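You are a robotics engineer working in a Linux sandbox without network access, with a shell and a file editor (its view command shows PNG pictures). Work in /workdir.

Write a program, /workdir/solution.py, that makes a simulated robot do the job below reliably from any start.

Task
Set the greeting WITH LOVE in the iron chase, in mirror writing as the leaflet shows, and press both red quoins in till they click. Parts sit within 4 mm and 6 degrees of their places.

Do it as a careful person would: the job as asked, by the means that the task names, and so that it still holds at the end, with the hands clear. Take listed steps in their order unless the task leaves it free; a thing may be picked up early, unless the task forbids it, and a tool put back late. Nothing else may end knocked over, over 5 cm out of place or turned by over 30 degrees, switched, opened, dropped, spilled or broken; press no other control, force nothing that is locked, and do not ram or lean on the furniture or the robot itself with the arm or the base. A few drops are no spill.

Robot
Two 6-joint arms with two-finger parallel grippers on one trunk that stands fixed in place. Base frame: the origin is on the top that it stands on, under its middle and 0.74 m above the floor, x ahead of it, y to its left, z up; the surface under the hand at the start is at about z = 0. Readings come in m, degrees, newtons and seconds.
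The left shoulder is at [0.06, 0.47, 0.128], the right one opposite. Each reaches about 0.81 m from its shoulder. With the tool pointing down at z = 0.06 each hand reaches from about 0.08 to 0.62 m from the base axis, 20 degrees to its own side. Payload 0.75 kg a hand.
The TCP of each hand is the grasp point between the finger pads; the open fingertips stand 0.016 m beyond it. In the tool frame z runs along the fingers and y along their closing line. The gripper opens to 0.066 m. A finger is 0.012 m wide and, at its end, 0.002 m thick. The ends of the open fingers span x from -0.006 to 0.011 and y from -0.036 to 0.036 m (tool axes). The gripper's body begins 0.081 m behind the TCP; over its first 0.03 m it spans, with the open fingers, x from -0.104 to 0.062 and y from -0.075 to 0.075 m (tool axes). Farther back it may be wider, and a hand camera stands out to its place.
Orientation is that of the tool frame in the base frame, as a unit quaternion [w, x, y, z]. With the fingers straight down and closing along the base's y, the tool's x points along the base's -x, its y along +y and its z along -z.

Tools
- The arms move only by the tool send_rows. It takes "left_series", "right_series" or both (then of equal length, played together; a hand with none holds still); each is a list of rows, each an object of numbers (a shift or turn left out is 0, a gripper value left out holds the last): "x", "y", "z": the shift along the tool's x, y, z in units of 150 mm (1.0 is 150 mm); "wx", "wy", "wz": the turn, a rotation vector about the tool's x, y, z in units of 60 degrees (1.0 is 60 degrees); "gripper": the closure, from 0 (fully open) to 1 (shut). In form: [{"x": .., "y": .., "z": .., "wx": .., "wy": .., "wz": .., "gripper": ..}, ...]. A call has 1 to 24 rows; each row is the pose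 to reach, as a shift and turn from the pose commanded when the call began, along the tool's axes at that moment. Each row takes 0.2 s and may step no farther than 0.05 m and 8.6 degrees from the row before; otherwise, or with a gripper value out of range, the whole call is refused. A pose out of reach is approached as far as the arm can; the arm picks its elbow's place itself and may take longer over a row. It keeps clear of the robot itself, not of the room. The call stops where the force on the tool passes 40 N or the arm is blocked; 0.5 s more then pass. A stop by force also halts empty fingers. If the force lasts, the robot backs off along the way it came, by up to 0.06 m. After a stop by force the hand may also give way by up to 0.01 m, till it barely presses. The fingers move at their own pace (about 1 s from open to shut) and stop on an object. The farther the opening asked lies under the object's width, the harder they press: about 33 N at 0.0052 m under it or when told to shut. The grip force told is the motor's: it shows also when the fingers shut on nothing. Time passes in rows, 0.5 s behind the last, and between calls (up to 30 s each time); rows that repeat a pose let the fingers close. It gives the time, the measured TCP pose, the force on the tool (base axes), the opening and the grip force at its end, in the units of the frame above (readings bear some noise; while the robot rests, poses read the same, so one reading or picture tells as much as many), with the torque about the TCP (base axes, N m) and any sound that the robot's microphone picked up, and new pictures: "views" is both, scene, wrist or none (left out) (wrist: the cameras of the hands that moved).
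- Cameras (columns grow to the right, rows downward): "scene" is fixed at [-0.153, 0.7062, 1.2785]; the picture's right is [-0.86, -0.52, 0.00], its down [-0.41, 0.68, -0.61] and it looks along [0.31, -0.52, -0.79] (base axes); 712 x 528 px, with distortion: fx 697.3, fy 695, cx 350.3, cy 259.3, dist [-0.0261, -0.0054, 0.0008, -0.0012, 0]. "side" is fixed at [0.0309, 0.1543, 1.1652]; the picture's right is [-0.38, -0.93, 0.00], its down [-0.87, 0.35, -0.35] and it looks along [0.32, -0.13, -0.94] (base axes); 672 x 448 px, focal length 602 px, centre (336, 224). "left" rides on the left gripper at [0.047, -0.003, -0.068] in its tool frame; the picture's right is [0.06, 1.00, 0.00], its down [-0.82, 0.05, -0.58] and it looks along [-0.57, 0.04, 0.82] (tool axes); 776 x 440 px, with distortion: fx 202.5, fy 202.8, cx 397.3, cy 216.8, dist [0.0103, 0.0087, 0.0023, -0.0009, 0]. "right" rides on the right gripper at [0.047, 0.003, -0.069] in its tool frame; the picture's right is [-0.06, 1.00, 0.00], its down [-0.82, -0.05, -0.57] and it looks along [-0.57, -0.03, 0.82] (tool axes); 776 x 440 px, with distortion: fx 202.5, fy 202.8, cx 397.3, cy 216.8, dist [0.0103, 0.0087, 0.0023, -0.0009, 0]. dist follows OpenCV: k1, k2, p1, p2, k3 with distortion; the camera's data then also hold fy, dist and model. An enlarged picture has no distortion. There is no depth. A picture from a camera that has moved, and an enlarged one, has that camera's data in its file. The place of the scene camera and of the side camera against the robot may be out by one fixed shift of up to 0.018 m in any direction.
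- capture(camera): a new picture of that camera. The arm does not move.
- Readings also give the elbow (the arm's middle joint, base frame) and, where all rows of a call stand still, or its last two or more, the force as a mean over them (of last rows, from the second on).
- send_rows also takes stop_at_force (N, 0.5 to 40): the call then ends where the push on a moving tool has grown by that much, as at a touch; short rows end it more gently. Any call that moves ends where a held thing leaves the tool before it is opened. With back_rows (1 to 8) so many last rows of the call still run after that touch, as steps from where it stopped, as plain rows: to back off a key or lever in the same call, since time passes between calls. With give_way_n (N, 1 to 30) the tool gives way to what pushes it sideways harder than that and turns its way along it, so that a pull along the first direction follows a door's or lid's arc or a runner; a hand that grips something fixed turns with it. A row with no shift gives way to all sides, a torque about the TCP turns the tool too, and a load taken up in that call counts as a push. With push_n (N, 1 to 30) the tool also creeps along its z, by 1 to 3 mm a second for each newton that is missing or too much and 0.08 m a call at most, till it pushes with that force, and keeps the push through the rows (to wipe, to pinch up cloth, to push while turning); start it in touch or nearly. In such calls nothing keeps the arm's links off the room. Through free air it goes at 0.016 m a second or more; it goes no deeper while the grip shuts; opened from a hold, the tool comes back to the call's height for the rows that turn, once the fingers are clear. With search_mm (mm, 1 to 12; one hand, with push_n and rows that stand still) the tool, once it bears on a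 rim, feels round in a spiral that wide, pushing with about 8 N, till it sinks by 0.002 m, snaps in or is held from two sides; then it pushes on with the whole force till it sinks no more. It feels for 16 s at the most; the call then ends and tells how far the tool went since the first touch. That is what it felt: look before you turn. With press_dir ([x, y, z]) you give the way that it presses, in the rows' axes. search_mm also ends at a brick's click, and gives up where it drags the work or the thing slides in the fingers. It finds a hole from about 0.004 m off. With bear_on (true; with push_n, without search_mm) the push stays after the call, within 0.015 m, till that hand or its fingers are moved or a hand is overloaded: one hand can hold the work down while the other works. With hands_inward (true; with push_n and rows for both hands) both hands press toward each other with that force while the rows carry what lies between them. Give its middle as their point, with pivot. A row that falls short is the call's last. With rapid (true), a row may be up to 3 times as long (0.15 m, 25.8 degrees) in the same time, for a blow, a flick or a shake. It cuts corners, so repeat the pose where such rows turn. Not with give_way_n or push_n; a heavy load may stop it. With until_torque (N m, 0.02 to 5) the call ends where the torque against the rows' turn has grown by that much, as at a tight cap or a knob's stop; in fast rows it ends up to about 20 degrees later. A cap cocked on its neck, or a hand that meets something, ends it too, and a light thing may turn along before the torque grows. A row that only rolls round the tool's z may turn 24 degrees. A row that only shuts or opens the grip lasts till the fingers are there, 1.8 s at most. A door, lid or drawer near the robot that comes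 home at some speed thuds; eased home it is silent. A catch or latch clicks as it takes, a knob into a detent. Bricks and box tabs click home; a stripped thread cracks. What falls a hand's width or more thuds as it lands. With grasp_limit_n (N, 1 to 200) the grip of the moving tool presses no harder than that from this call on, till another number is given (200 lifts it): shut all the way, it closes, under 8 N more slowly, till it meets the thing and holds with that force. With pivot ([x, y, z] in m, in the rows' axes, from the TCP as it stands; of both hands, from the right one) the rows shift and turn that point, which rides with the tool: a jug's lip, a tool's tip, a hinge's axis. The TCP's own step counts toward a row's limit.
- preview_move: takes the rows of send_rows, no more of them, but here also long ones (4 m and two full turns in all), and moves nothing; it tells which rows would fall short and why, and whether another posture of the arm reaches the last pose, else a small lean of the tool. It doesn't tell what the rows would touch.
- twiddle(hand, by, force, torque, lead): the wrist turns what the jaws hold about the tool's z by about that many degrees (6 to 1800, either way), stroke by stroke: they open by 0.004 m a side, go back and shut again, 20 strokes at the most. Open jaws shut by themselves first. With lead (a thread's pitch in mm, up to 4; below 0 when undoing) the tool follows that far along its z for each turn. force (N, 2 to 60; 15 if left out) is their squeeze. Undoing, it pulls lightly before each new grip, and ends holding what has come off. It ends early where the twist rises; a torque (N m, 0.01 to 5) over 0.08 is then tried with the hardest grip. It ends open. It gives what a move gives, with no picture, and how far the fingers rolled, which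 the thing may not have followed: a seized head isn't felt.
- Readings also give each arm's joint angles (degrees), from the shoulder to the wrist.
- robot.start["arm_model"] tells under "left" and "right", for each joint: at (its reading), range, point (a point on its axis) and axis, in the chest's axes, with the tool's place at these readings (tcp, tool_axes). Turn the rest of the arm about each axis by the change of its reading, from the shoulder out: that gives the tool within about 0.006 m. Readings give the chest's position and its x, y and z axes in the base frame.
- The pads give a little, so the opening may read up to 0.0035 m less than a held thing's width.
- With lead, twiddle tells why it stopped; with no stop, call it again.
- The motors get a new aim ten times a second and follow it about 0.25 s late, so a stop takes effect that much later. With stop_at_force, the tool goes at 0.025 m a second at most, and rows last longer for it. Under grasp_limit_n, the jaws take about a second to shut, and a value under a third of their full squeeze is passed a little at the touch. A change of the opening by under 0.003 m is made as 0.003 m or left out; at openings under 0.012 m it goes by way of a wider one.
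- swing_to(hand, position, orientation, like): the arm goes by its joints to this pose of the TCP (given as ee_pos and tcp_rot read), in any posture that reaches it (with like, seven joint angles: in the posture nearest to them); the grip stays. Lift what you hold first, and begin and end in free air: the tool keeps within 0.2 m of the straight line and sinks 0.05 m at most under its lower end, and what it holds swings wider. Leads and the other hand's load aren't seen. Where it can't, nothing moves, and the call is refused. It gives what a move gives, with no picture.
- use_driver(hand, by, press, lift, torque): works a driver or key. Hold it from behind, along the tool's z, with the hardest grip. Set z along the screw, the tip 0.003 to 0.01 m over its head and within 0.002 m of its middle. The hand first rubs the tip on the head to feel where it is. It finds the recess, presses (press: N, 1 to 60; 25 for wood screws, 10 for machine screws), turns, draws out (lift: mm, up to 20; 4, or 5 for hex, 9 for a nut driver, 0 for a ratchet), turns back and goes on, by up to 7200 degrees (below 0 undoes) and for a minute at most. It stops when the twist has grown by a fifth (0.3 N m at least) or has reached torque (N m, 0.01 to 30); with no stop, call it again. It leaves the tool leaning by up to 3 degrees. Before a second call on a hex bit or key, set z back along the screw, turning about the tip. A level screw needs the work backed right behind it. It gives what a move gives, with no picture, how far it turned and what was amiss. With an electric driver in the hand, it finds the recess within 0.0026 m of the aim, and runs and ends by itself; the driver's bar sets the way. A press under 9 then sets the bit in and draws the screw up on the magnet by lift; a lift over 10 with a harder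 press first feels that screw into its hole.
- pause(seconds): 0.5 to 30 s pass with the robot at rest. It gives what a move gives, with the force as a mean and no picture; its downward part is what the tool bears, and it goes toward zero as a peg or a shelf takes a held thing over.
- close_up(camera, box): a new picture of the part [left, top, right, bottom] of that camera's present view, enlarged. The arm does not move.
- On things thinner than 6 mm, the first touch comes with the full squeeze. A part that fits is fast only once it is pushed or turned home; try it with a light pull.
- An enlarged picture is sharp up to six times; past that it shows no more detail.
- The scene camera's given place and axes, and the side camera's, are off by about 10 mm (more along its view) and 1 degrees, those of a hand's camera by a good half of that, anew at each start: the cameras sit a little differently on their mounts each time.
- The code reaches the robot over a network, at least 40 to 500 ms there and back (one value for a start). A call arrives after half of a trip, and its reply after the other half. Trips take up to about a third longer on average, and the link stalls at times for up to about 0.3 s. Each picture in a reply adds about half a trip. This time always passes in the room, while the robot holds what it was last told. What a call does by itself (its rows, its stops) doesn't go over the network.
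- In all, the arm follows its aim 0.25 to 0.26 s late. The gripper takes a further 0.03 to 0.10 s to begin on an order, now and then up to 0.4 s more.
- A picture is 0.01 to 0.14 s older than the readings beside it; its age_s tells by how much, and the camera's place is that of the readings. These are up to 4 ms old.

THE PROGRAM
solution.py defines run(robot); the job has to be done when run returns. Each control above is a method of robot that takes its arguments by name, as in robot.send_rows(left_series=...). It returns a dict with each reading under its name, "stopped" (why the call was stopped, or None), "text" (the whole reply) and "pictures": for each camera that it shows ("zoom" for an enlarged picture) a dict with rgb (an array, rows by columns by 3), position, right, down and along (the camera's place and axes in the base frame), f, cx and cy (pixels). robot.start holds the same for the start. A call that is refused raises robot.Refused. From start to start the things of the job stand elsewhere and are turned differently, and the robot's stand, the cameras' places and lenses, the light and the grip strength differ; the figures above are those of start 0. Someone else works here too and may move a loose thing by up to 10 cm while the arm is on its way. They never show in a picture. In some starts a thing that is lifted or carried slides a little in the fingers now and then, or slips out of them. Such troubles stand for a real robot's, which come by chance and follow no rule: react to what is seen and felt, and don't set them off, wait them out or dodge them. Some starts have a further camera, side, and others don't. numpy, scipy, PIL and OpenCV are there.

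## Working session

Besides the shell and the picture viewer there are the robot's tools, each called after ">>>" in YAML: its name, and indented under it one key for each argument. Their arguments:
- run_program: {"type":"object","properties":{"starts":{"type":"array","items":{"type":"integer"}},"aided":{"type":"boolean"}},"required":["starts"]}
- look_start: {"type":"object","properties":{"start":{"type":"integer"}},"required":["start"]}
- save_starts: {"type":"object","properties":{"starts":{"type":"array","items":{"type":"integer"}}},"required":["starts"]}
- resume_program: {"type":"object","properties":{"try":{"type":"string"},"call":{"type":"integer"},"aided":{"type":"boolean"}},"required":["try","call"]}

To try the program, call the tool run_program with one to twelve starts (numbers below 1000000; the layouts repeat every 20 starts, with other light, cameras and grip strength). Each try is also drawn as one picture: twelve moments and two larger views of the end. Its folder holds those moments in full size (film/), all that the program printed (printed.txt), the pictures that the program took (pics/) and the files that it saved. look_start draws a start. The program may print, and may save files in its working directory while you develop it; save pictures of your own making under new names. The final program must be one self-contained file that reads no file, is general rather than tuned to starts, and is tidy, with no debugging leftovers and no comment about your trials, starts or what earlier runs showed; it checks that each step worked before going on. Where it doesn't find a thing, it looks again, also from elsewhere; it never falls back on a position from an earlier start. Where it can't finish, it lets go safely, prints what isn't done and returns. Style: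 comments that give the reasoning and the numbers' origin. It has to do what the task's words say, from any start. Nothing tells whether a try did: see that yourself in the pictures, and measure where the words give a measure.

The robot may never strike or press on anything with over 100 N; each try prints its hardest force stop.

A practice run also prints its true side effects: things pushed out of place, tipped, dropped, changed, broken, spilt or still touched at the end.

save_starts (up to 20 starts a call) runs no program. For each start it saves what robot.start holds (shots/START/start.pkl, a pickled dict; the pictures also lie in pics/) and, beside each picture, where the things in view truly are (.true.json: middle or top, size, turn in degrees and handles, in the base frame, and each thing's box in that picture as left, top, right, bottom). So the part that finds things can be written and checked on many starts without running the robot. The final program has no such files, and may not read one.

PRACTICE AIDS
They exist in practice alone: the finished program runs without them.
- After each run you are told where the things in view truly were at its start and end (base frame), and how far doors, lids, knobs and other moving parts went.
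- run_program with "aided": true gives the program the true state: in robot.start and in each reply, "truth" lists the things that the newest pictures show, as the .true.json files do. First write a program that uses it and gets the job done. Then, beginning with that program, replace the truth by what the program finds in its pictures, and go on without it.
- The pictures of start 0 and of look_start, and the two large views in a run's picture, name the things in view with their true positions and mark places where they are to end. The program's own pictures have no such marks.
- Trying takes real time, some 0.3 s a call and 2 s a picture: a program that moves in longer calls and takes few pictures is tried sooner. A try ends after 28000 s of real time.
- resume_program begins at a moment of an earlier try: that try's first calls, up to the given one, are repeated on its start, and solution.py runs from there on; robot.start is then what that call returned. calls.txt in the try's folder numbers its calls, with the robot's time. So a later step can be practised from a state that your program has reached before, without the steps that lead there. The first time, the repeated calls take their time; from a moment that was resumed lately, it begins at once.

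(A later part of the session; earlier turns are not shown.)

View /workdir/tmp/m_side_0.png

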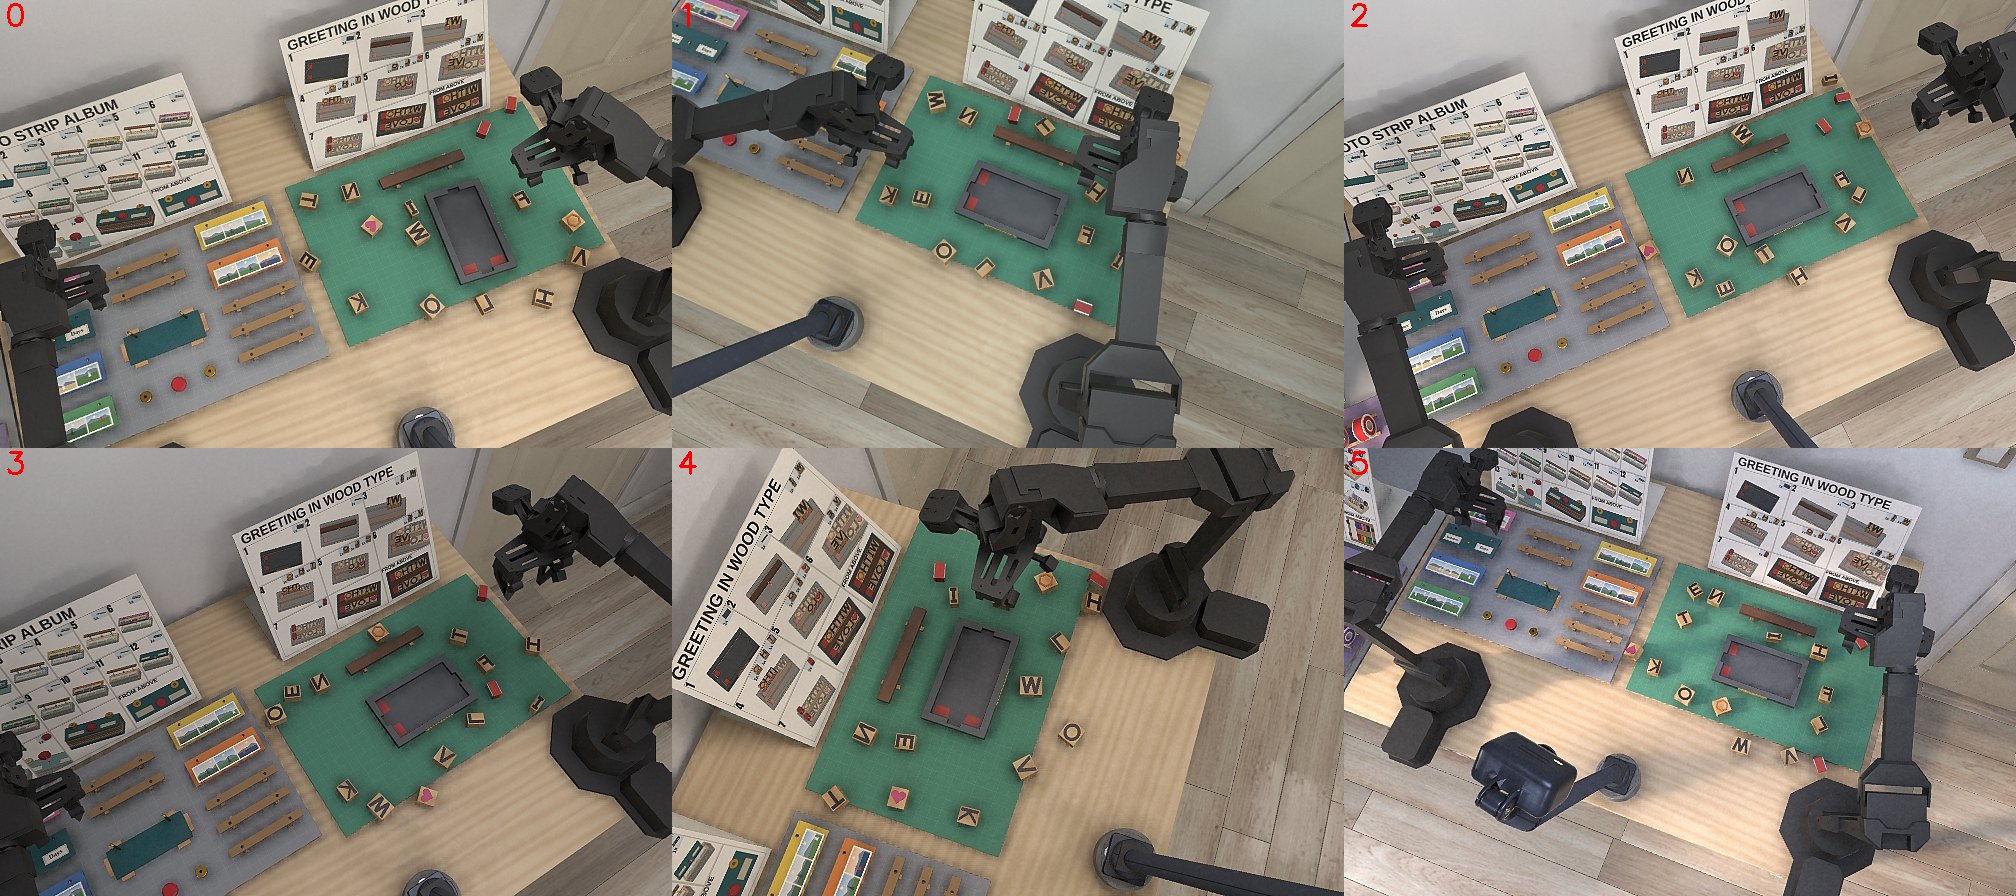

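View /workdir/tmp/m_scene_6.png

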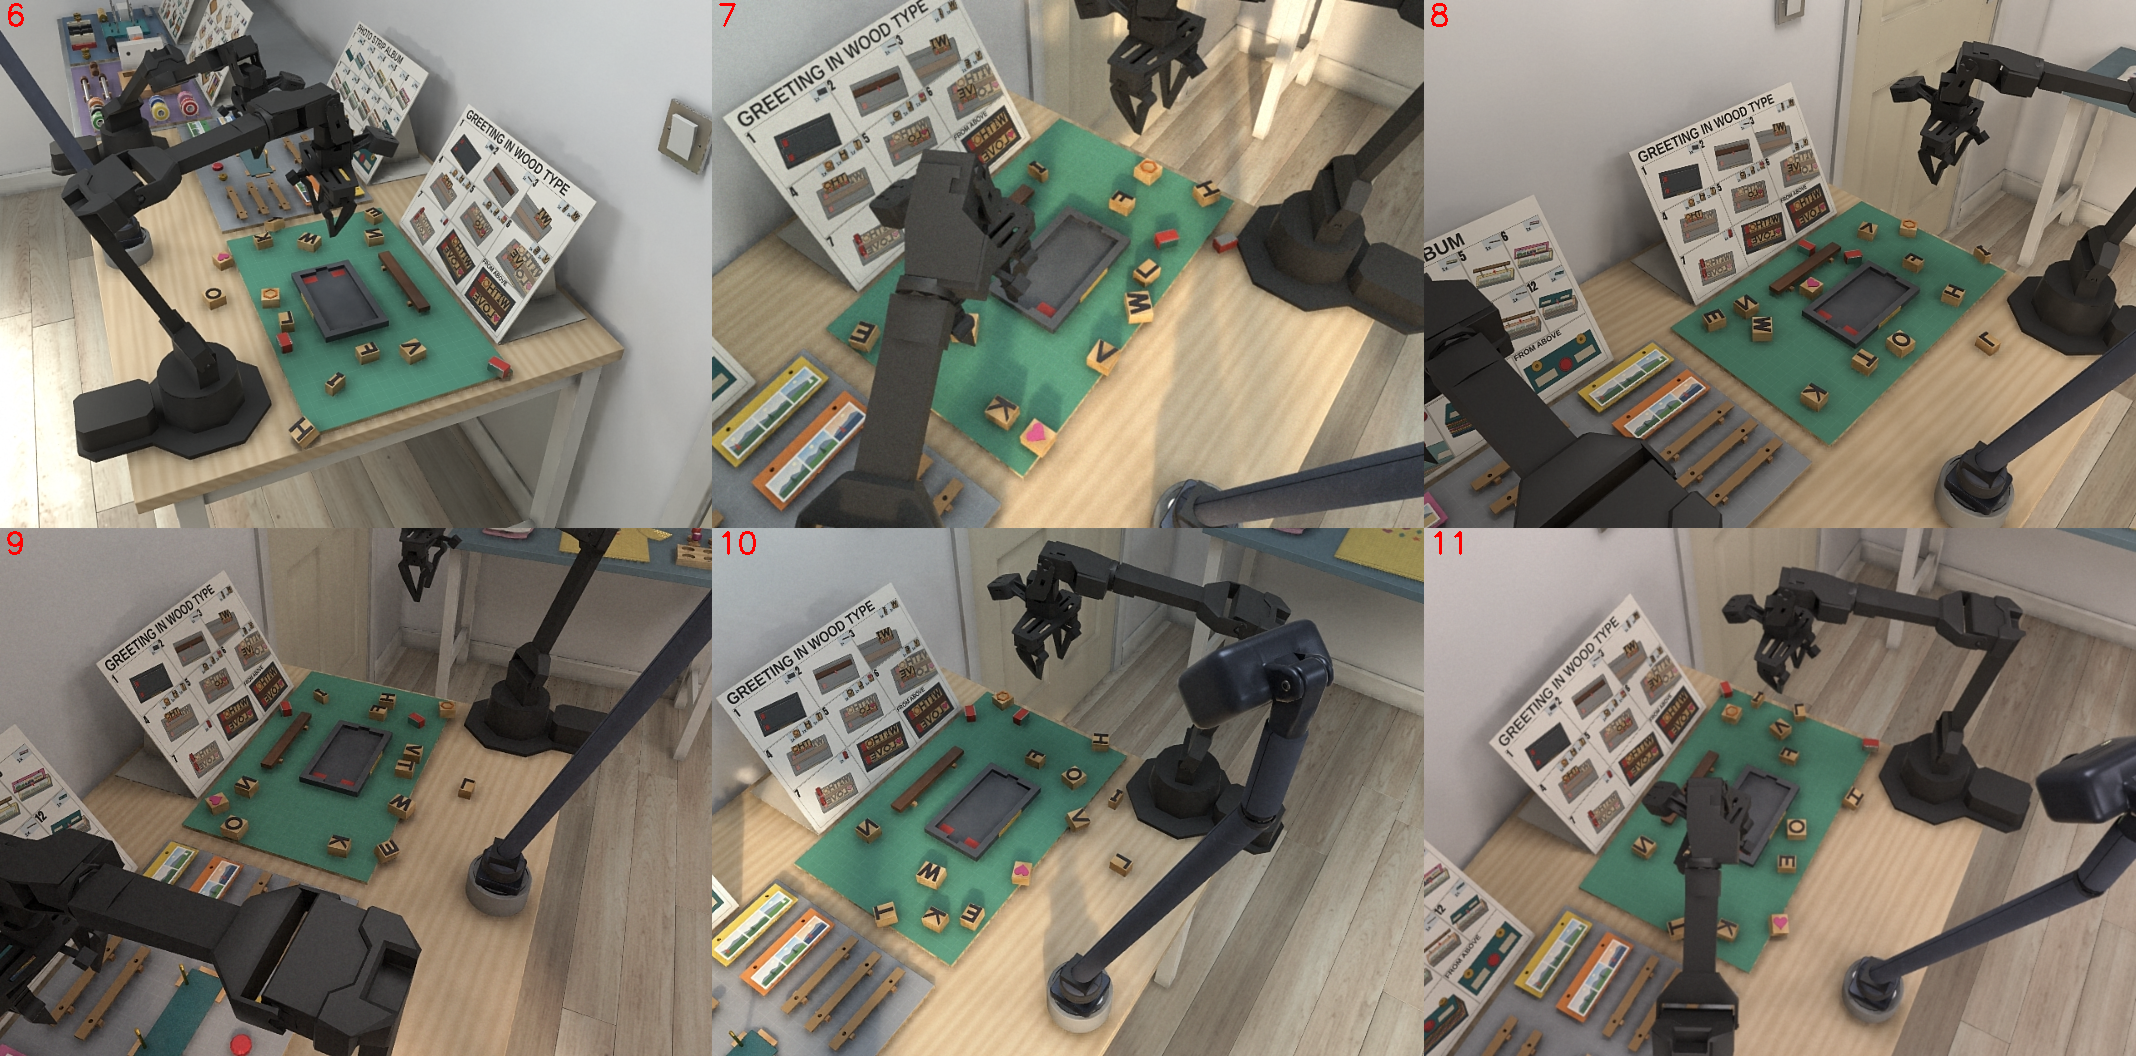

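```bash
cd /workdir; cat > solution.py <<'EOF'
import numpy as np, cv2
def run(robot):
    def z(cam,box,name):
        r=robot.close_up(camera=cam,box=box)
        p=r['pictures']['zoom']
        print(name,p['rgb'].shape,{k:v for k,v in p.items() if k!='rgb'})
        cv2.imwrite(name+'.png',p['rgb'][:,:,::-1])
    z('scene',[10,10,320,280],'leaf_all')
    z('scene',[40,70,200,190],'leaf_a')
    z('scene',[130,20,290,140],'leaf_b')
    z('scene',[90,140,250,260],'leaf_c')
    z('scene',[190,80,330,200],'leaf_d')
    z('side',[250,100,450,250],'side_a')
    print(robot.start['text'])
EOF
```

```text
(no output)
```

>>> run_program:
  starts: [7]

```text
start 7: the program ran to its end; ended at 1 s after 6 calls; force stops 0; side effects: none; picture: runs/002_start7/film.png
truly, at the start (base frame, m): iron chase middle [0.35, -0.217, 0.017], turned -90.0 degrees; wooden spacing bar middle [0.485, -0.217, 0.023], turned -90.0 degrees; letter o block middle [0.393, -0.049, 0.021], turned 122.0 degrees; letter t block middle [0.441, -0.189, 0.021], turned 91.0 degrees; heart block middle [0.212, 0.018, 0.021], turned -90.0 degrees; letter w block middle [0.215, -0.221, 0.021], turned -47.0 degrees; letter e block middle [0.497, 0.044, 0.021], turned -162.0 degrees; letter v block middle [0.21, -0.124, 0.021], turned -176.0 degrees; letter h block middle [0.243, -0.477, 0.021], turned 153.0 degrees; letter l block middle [0.237, -0.279, 0.021], turned 170.0 degrees; hexagon block middle [0.348, -0.464, 0.021], turned -97.0 degrees; letter i block middle [0.499, -0.354, 0.021], turned 81.0 degrees; red spring quoin middle [0.247, -0.354, 0.019], turned -38.0 degrees; red spring quoin middle [0.172, -0.408, 0.011], turned -28.0 degrees; letter k block middle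 [0.27, 0.018, 0.021], turned -85.0 degrees; letter f block middle [0.344, -0.377, 0.021], turned -88.0 degrees
truly, at the end (base frame, m): iron chase middle [0.35, -0.217, 0.017], turned -90.0 degrees; wooden spacing bar middle [0.485, -0.217, 0.023], turned -90.0 degrees; letter o block middle [0.393, -0.049, 0.021], turned 122.0 degrees; letter t block middle [0.441, -0.189, 0.021], turned 91.0 degrees; heart block middle [0.212, 0.018, 0.021], turned -90.0 degrees; letter w block middle [0.215, -0.221, 0.021], turned -47.0 degrees; letter e block middle [0.497, 0.044, 0.021], turned -162.0 degrees; letter v block middle [0.21, -0.124, 0.021], turned -176.0 degrees; letter h block middle [0.243, -0.477, 0.021], turned 153.0 degrees; letter l block middle [0.237, -0.279, 0.021], turned 170.0 degrees; hexagon block middle [0.348, -0.464, 0.021], turned -97.0 degrees; letter i block middle [0.499, -0.354, 0.021], turned 81.0 degrees; red spring quoin middle [0.247, -0.354, 0.019], turned -38.0 degrees; red spring quoin middle [0.172, -0.408, 0.011], turned -28.0 degrees; letter k block middle [0.27, 0.018, 0.021], turned -85.0 degrees; letter f block middle [0.344, -0.377, 0.021], turned -88.0 degrees
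leaf_all (526, 712, 3) {'position': array([-0.0041,  0.2306,  0.7843]), 'right': array([-0.811, -0.585,  0.   ]), 'down': array([-0.4613,  0.6395, -0.6151]), 'along': array([ 0.3598, -0.4988, -0.7885]), 'f': 1216.9, 'cx': 711.7, 'cy': 486.1, 'age_s': 0.044}
leaf_a (526, 712, 3) {'position': array([-0.0041,  0.2306,  0.7843]), 'right': array([-0.811, -0.585,  0.   ]), 'down': array([-0.4613,  0.6395, -0.6151]), 'along': array([ 0.3598, -0.4988, -0.7885]), 'f': 2734.7, 'cx': 1354.5, 'cy': 826.3, 'age_s': 0.015}
leaf_b (526, 712, 3) {'position': array([-0.0041,  0.2306,  0.7843]), 'right': array([-0.811, -0.585,  0.   ]), 'down': array([-0.4613,  0.6395, -0.6151]), 'along': array([ 0.3598, -0.4988, -0.7885]), 'f': 2732.9, 'cx': 963.4, 'cy': 1042.2, 'age_s': 0.019}
leaf_c (526, 712, 3) {'position': array([-0.0041,  0.2306,  0.7843]), 'right': array([-0.811, -0.585,  0.   ]), 'down': array([-0.4613,  0.6395, -0.6151]), 'along': array([ 0.3598, -0.4988, -0.7885]), 'f': 2755.5, 'cx': 1141.6, 'cy': 523.0, 'age_s': 0.033}
leaf_d (526, 712, 3) {'position': array([-0.0041,  0.2306,  0.7843]), 'right': array([-0.811, -0.585,  0.   ]), 'down': array([-0.4613,  0.6395, -0.6151]), 'along': array([ 0.3598, -0.4988, -0.7885]), 'f': 2753.6, 'cx': 748.9, 'cy': 784.1, 'age_s': 0.047}
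side_a (448, 672, 3) {'position': array([ 0.0087, -0.4255,  1.2838]), 'right': array([ 0.5594, -0.8289,  0.    ]), 'down': array([-0.7839, -0.5291, -0.3249]), 'along': array([ 0.2693,  0.1818, -0.9457]), 'f': 1838.1, 'cx': 294.2, 'cy': 370.3, 'age_s': 0.026}
time_s: 0.0
left_ee_pos: [0.2879, -0.0027, 0.2164]
left_tcp_rot: [-0.005, 0.004, 1.0, 0.01]
left_force: [-0.9, 2.1, -0.8]
left_wrist_torque: [-0.06, 0.02, 0.03]
left_gripper_width: 0.066
left_grip_force: 0.1
left_joint angles: [64.3, 44.6, 0.0, 22.7, 0.1, 114.1, 63.8]
left_elbow: [0.1699, 0.242, 0.3001]
right_ee_pos: [0.295, -0.3384, 0.2639]
right_tcp_rot: [-0.007, 0.0, 1.0, -0.005]
right_force: [-0.7, -0.8, -1.1]
right_wrist_torque: [0.0, 0.0, 0.03]
right_gripper_width: 0.066
right_grip_force: 0.1
right_joint angles: [29.3, -16.1, 0.0, 100.2, 0.0, 96.9, 29.2]
right_elbow: [0.0369, -0.483, 0.4332]
chest position: [0.0, 0.0, 0.1278]
chest axes: [[1.0, 0.0004, 0.0], [-0.0004, 1.0, 0.0], [0.0, 0.0, 1.0]]
```

```bash
cd /workdir; ls runs/002_start7 runs/002_start7/*/; cat runs/002_start7/calls.txt
```

```text
runs/002_start7:
calls.txt
film
film.png
leaf_a.png
leaf_all.png
leaf_b.png
leaf_c.png
leaf_d.png
pics
printed.txt
side_a.png
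solution.py

runs/002_start7/film/:
00_0s.png
01_0s.png
02_0s.png
03_0s.png
04_0s.png
05_0s.png
06_1s.png
07_1s.png
08_1s.png
09_1s.png
10_1s.png
11_1s.png

runs/002_start7/pics/:
000_left.json
000_left.png
000_right.json
000_right.png
000_scene.json
000_scene.png
000_side.json
000_side.png
001_zoom.json
001_zoom.png
002_zoom.json
002_zoom.png
003_zoom.json
003_zoom.png
004_zoom.json
004_zoom.png
005_zoom.json
005_zoom.png
006_zoom.json
006_zoom.png
1 0.1 s close_up
2 0.3 s close_up
3 0.4 s close_up
4 0.6 s close_up
5 0.8 s close_up
6 1.0 s close_up
```

View /workdir/runs/002_start7/film.png

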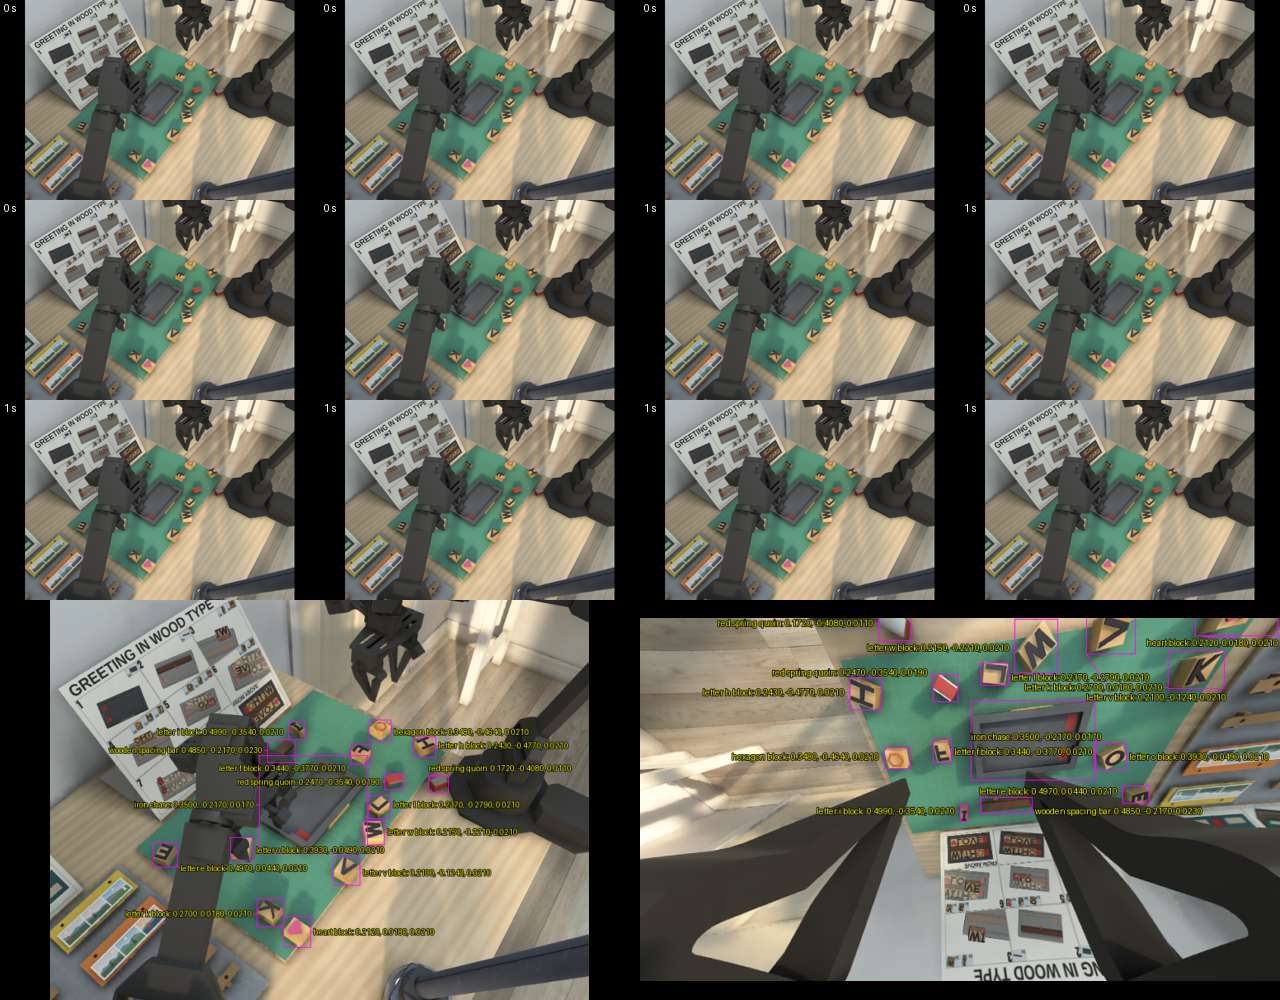

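```bash
cd /workdir; python3 -c "
import cv2,numpy as np
for c,(w,h) in [('scene',(712,528))]:
    ims=[cv2.imread(f'shots/{s}/pics/000_{c}.png') for s in (12,13,14,15,16,17)]
    cv2.imwrite(f'tmp/a.png',np.vstack([np.hstack(ims[:3]),np.hstack(ims[3:])]))
"
```

```text
(no output)
```

View /workdir/tmp/a.png

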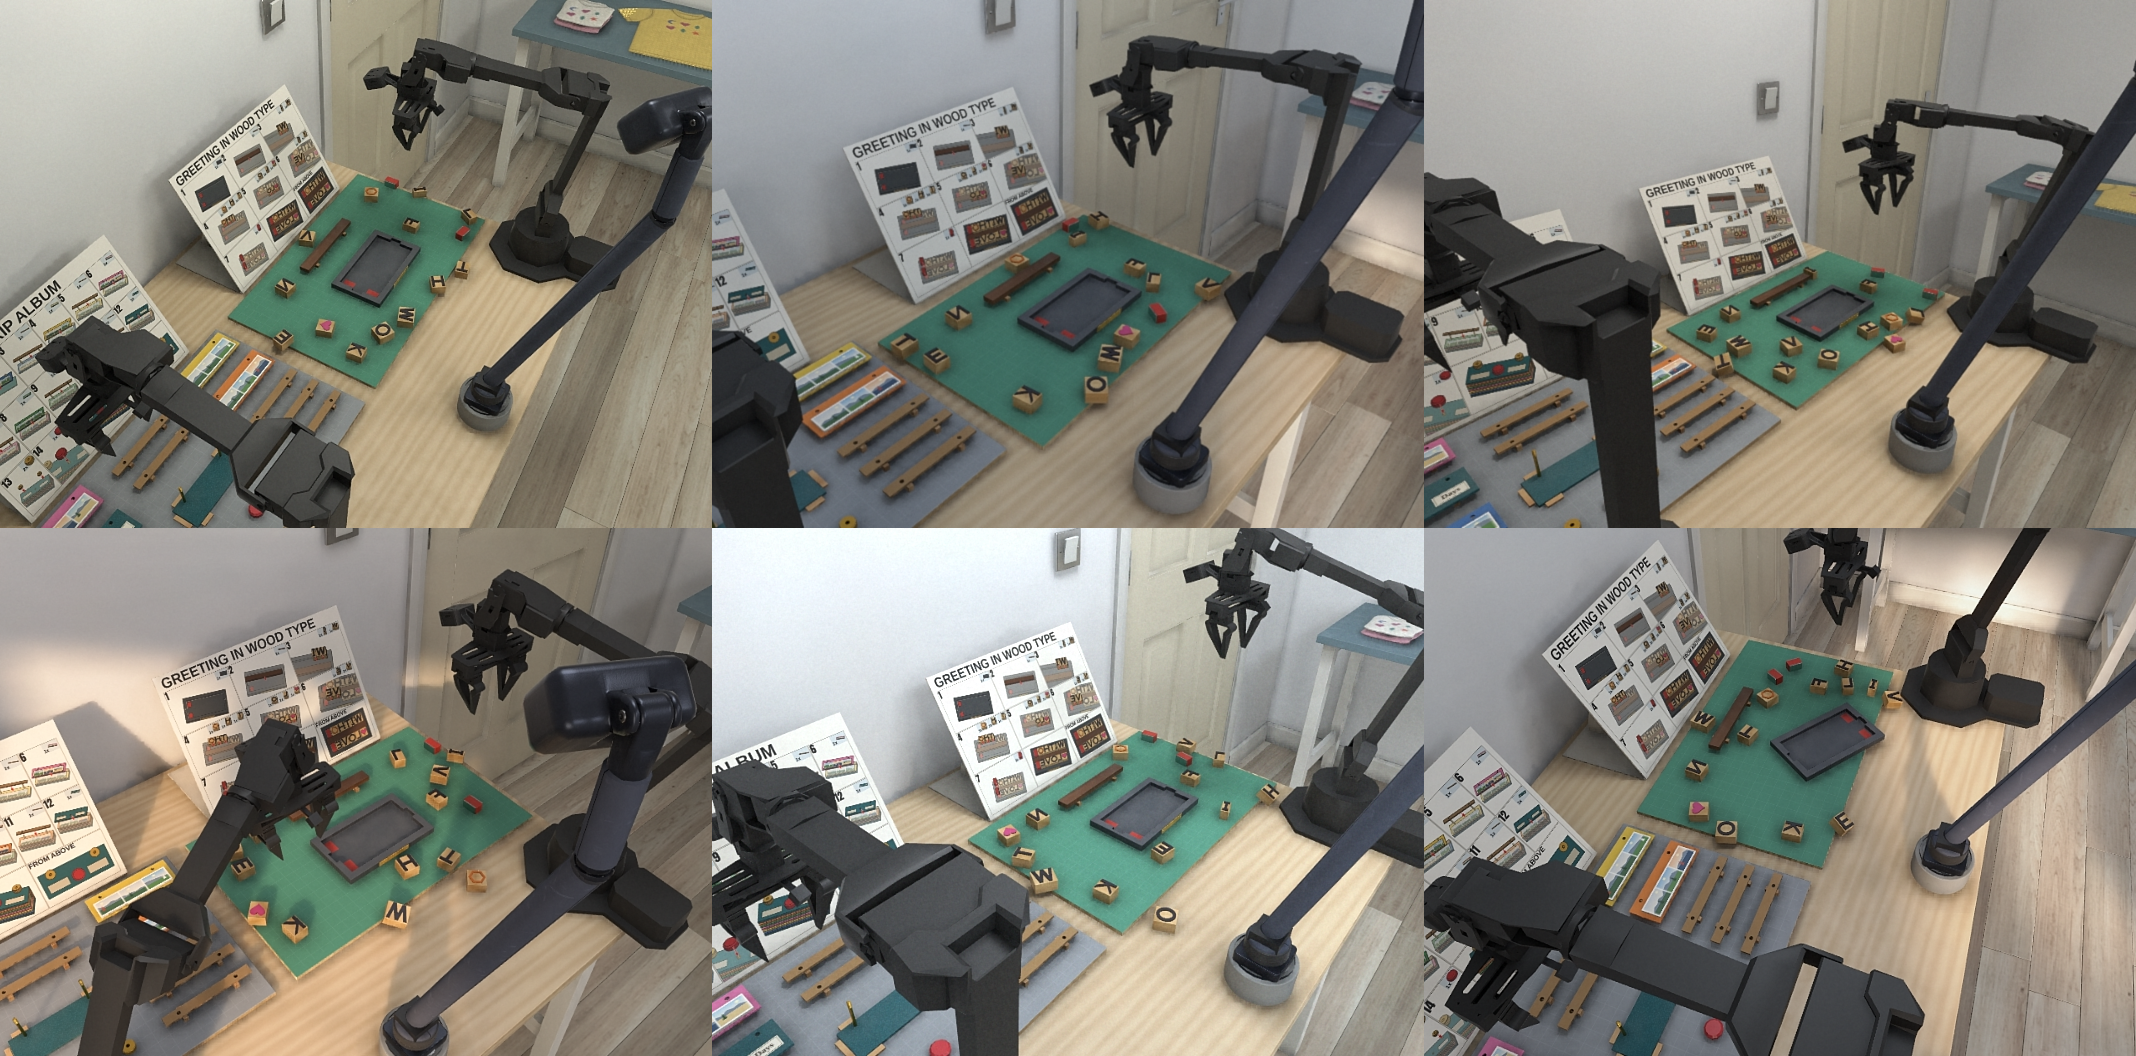

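```bash
cd /workdir; cat > solution.py <<'EOF'
import numpy as np, cv2
def run(robot):
    def z(cam,c,w,name):
        box=[c[0]-w/2,c[1]-w*.37,c[0]+w/2,c[1]+w*.37]
        r=robot.close_up(camera=cam,box=[int(b) for b in box])
        p=r['pictures']['zoom']
        print(name,p['rgb'].shape,p['f'])
        cv2.imwrite(name+'.png',p['rgb'][:,:,::-1])
    for i,c in enumerate([(182,178),(240,155),(288,137),(205,222),(260,195),(308,172),(228,268),(278,235),(322,210)]):
        z('scene',c,90,'p%d'%i)
    z('scene',(368,310),150,'chase')
    z('scene',(310,280),110,'bar')
    z('scene',(425,325),90,'q')
EOF
```

```text
(no output)
```

>>> run_program:
  starts: [13]

```text
start 13: the program ran to its end; ended at 2 s after 12 calls; force stops 0; side effects: none; picture: runs/003_start13/film.png
truly, at the start (base frame, m): iron chase middle [0.324, -0.208, 0.017], turned -88.0 degrees; wooden spacing bar middle [0.459, -0.204, 0.023], turned -88.0 degrees; letter o block middle [0.173, -0.059, 0.021], turned 132.0 degrees; letter t block middle [0.47, 0.065, 0.021], turned -179.0 degrees; heart block middle [0.213, -0.191, 0.021], turned -81.0 degrees; letter w block middle [0.201, -0.13, 0.021], turned 119.0 degrees; letter e block middle [0.404, 0.055, 0.021], turned 86.0 degrees; letter v block middle [0.182, -0.4, 0.021], turned 171.0 degrees; letter h block middle [0.489, -0.468, 0.021], turned 73.0 degrees; letter l block middle [0.269, -0.351, 0.021], turned 29.0 degrees; hexagon block middle [0.503, -0.232, 0.021], turned -93.0 degrees; letter i block middle [0.474, -0.379, 0.021], turned -9.0 degrees; red spring quoin middle [0.523, -0.416, 0.019], turned -6.0 degrees; red spring quoin middle [0.211, -0.28, 0.019], turned -120.0 degrees;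 brown spacer strip middle [0.455, 0.387, 0.021], turned -90.0 degrees; teal back cover middle [0.35, 0.387, 0.037], turned -90.0 degrees
truly, at the end (base frame, m): iron chase middle [0.324, -0.208, 0.017], turned -88.0 degrees; wooden spacing bar middle [0.459, -0.204, 0.023], turned -88.0 degrees; letter o block middle [0.173, -0.059, 0.021], turned 132.0 degrees; letter t block middle [0.47, 0.065, 0.021], turned -179.0 degrees; heart block middle [0.213, -0.191, 0.021], turned -81.0 degrees; letter w block middle [0.201, -0.13, 0.021], turned 119.0 degrees; letter e block middle [0.404, 0.055, 0.021], turned 86.0 degrees; letter v block middle [0.182, -0.4, 0.021], turned 171.0 degrees; letter h block middle [0.489, -0.468, 0.021], turned 73.0 degrees; letter l block middle [0.269, -0.351, 0.021], turned 29.0 degrees; hexagon block middle [0.503, -0.232, 0.021], turned -93.0 degrees; letter i block middle [0.474, -0.379, 0.021], turned -9.0 degrees; red spring quoin middle [0.523, -0.416, 0.019], turned -6.0 degrees; red spring quoin middle [0.211, -0.28, 0.019], turned -120.0 degrees; brown spacer strip middle [0.455, 0.387, 0.021], turned -90.0 degrees; teal back cover middle [0.35, 0.387, 0.037], turned -90.0 degrees
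p0 (526, 712, 3) 5425.1
p1 (526, 712, 3) 5431.8
p2 (526, 712, 3) 5431.8
p3 (526, 712, 3) 5445.3
p4 (526, 712, 3) 5445.3
p5 (526, 712, 3) 5445.3
p6 (526, 712, 3) 5452.0
p7 (526, 712, 3) 5452.0
p8 (526, 712, 3) 5452.0
chase (526, 712, 3) 3290.0
bar (526, 712, 3) 4510.7
q (526, 712, 3) 5452.0
```

```bash
cd /workdir; python3 -c "
import cv2,numpy as np,glob
d=sorted(glob.glob('runs/*start13'))[-1]
ims=[cv2.imread(f'{d}/p{s}.png') for s in range(9)]
ims=[cv2.resize(i,(712,526)) for i in ims]
cv2.imwrite(f'tmp/a.png',np.vstack([np.hstack(ims[:3]),np.hstack(ims[3:6]),np.hstack(ims[6:])]))
ims=[cv2.resize(cv2.imread(f'{d}/{s}.png'),(712,526)) for s in ('chase','bar','q')]
cv2.imwrite(f'tmp/b.png',np.hstack(ims))
"
```

```text
(no output)
```

View /workdir/tmp/a.png

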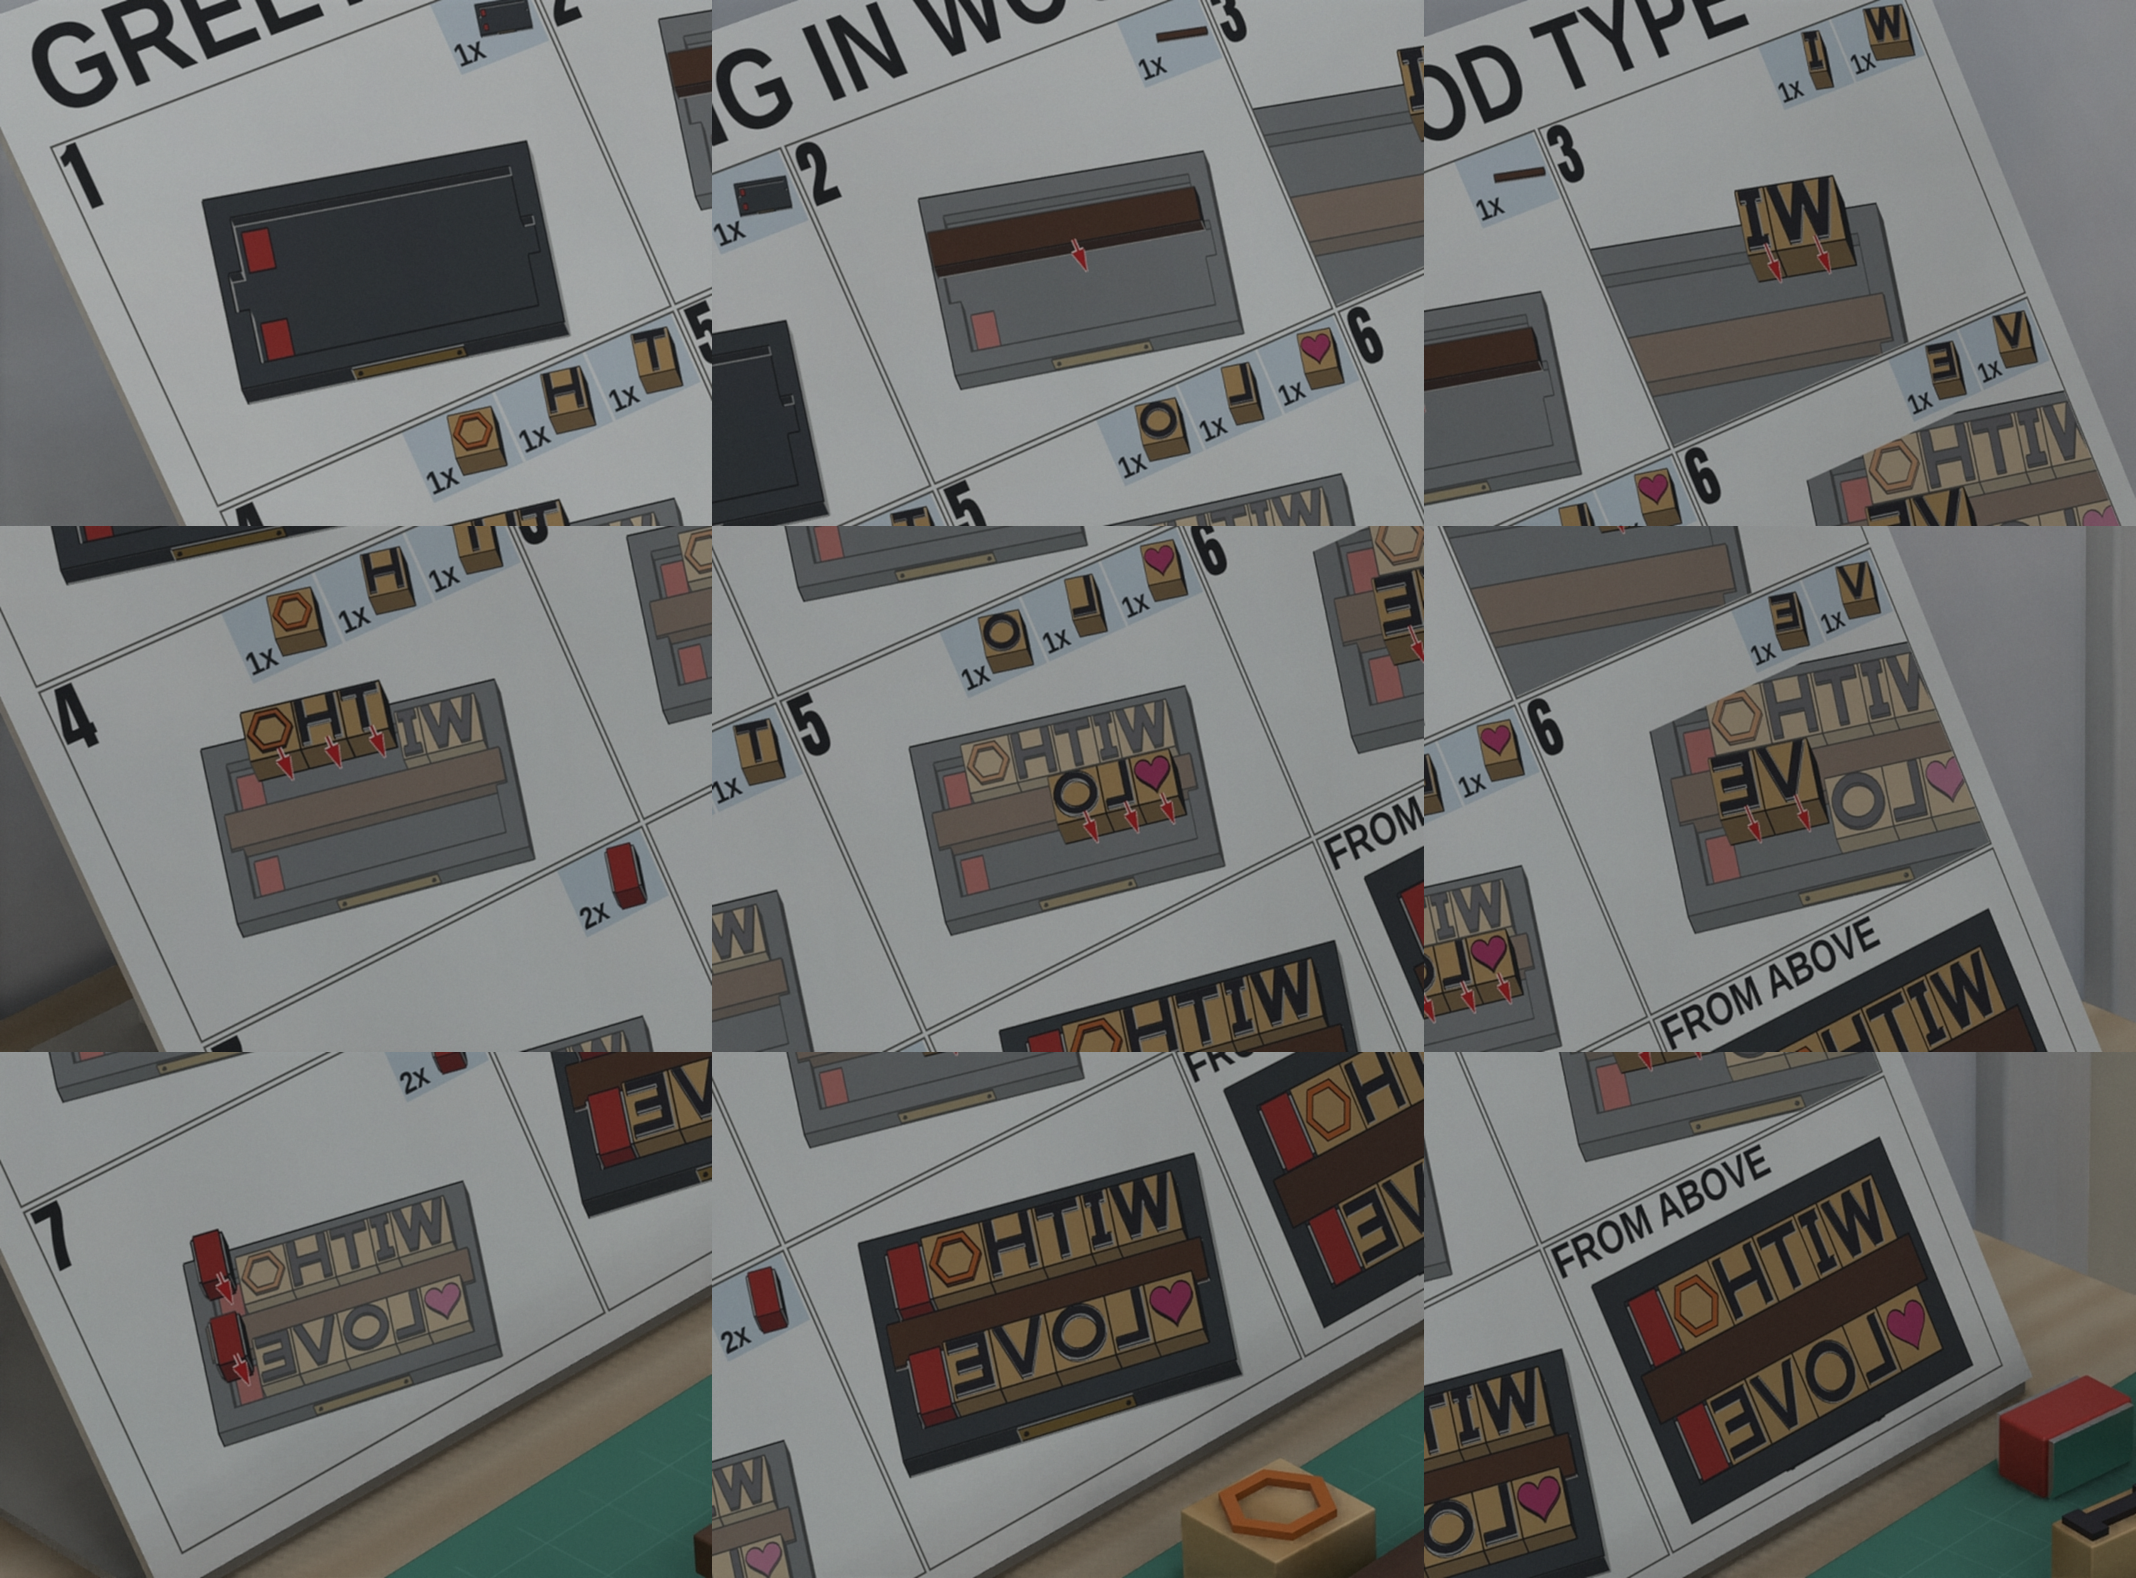

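View /workdir/tmp/b.png

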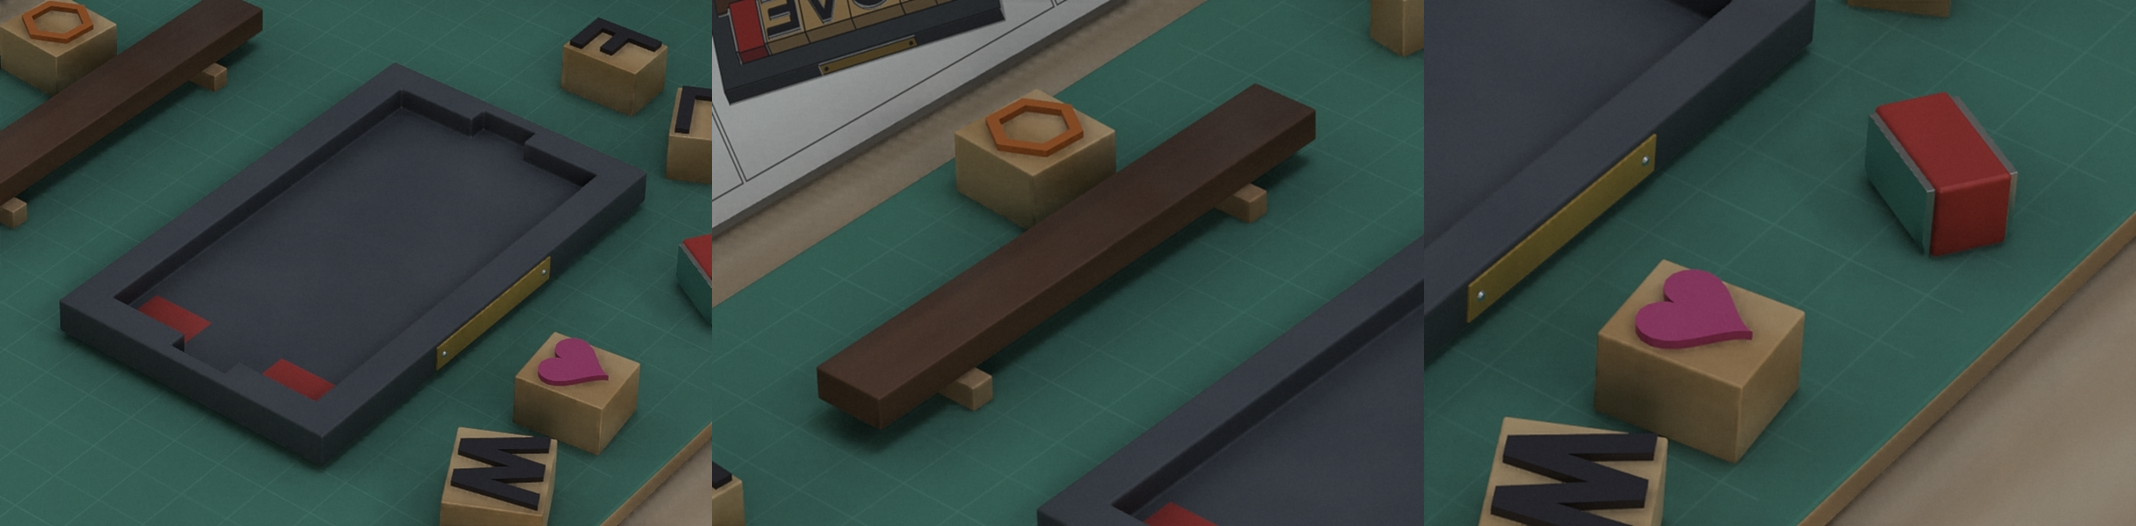

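```bash
cd /workdir; cat > exp_base.py <<'EOF'
import numpy as np, cv2, pickle, time
from scipy.spatial.transform import Rotation as Rot
def q2R(q): return Rot.from_quat([q[1],q[2],q[3],q[0]]).as_matrix()
def R2q(R):
    q=Rot.from_matrix(R).as_quat(); return [float(q[3]),float(q[0]),float(q[1]),float(q[2])]
DOWN=np.diag([-1.,1,-1])
def Rz(a): return Rot.from_euler('z',a,degrees=True).as_matrix()
def Ry(a): return Rot.from_euler('y',a,degrees=True).as_matrix()
def Rx(a): return Rot.from_euler('x',a,degrees=True).as_matrix()
class A:
    def __init__(s,robot,hand='right'):
        s.robot=robot; s.h=hand; s.r=robot.start; s.log=[]
        s.cp,s.cR=s.pose()
    def pose(s): return np.array(s.r[s.h+'_ee_pos']),q2R(s.r[s.h+'_tcp_rot'])
    def q(s): return s.r[s.h+'_joint angles']
    def note(s,tag,r):
        s.log.append((tag,{k:(v if k!='pictures' else {c:{a:b for a,b in p.items() if a!='rgb'} for c,p in v.items()}) for k,v in r.items()},s.cp.copy(),s.cR.copy()))
    def go(s,p,R=None,g=None,step=0.03,hold=0,astep=8,**kw):
        p=np.array(p,float); R=s.cR if R is None else R
        while True:
            d=s.cR.T@(p-s.cp); w=Rot.from_matrix(s.cR.T@R).as_rotvec(degrees=True)
            n=max(1,int(np.ceil(max(np.linalg.norm(d)/step,np.linalg.norm(w)/astep))))
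            m=min(n,24-hold)
            rows=[]
            for i in list(range(1,m+1))+[m]*hold:
                a=i/n; row=dict(zip(('x','y','z','wx','wy','wz'),[float(v) for v in np.r_[d*a/.15,w*a/60]]))
                if g is not None: row['gripper']=g
                rows.append(row)
            s.r=s.robot.send_rows(**{s.h+'_series':rows},**kw)
            s.cp=s.cp+s.cR@d*m/n; s.cR=s.cR@Rot.from_rotvec(w*m/n,degrees=True).as_matrix()
            s.note('go',s.r)
            if m==n or s.r['stopped']: return s.r
    def err(s):
        p,R=s.pose(); return np.round((p-s.cp)*1000,1),np.round(Rot.from_matrix(R@s.cR.T).as_rotvec(degrees=True),2)
    def zoom(s,box,cam=None):
        r=s.robot.close_up(camera=cam or s.h,box=box); s.note('zoom',r); return r
    def cap(s,cam=None):
        r=s.robot.capture(camera=cam or s.h); s.note('cap',r); return r
    def save(s): pickle.dump(s.log,open('log.pkl','wb'))
EOF
cat exp_base.py > solution.py; cat >> solution.py <<'EOF'
def run(robot):
    a=A(robot)
    t=time.time()
    r=a.go([0.35,-0.217,0.15],DOWN); print(r['text']); print(r.keys()); print(a.err(),time.time()-t)
    r=robot.pause(seconds=1); print(r['text']); a.r=r; print(a.err())
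    r=a.cap(); print(r['text']); print(r.keys())
    r=a.zoom([200,0,600,230]); print(r['text']); print(r.keys())
    for ax in range(3):
        for sg in (1,-1):
            for i in range(8):
                p=a.cp.copy(); p[ax]+=sg*0.001
                a.go(p); print(ax,sg,a.err(),a.r['right_ee_pos'],a.q(),a.r['right_force'])
    print(time.time()-t)
    r=a.go([0.35,-0.217,0.08],Rz(-90)@DOWN); print(a.err(),a.q())
    a.cap(); a.zoom([200,0,600,230]); a.cap('scene')
    r=a.go(a.cp,g=1,hold=5); print(r['text'])
    a.cap(); a.zoom([300,100,500,230])
    a.zoom([330,10,470,160],'scene')
    r=robot.preview_move(right_series=[dict(x=-3,y=0,z=0)]); print(r)
    r=robot.swing_to(hand='right',position=[0.35,-0.217,0.15],orientation=R2q(DOWN)); print(r['text'])
    print(time.time()-t)
    a.save()
EOF
```

```text
(no output)
```

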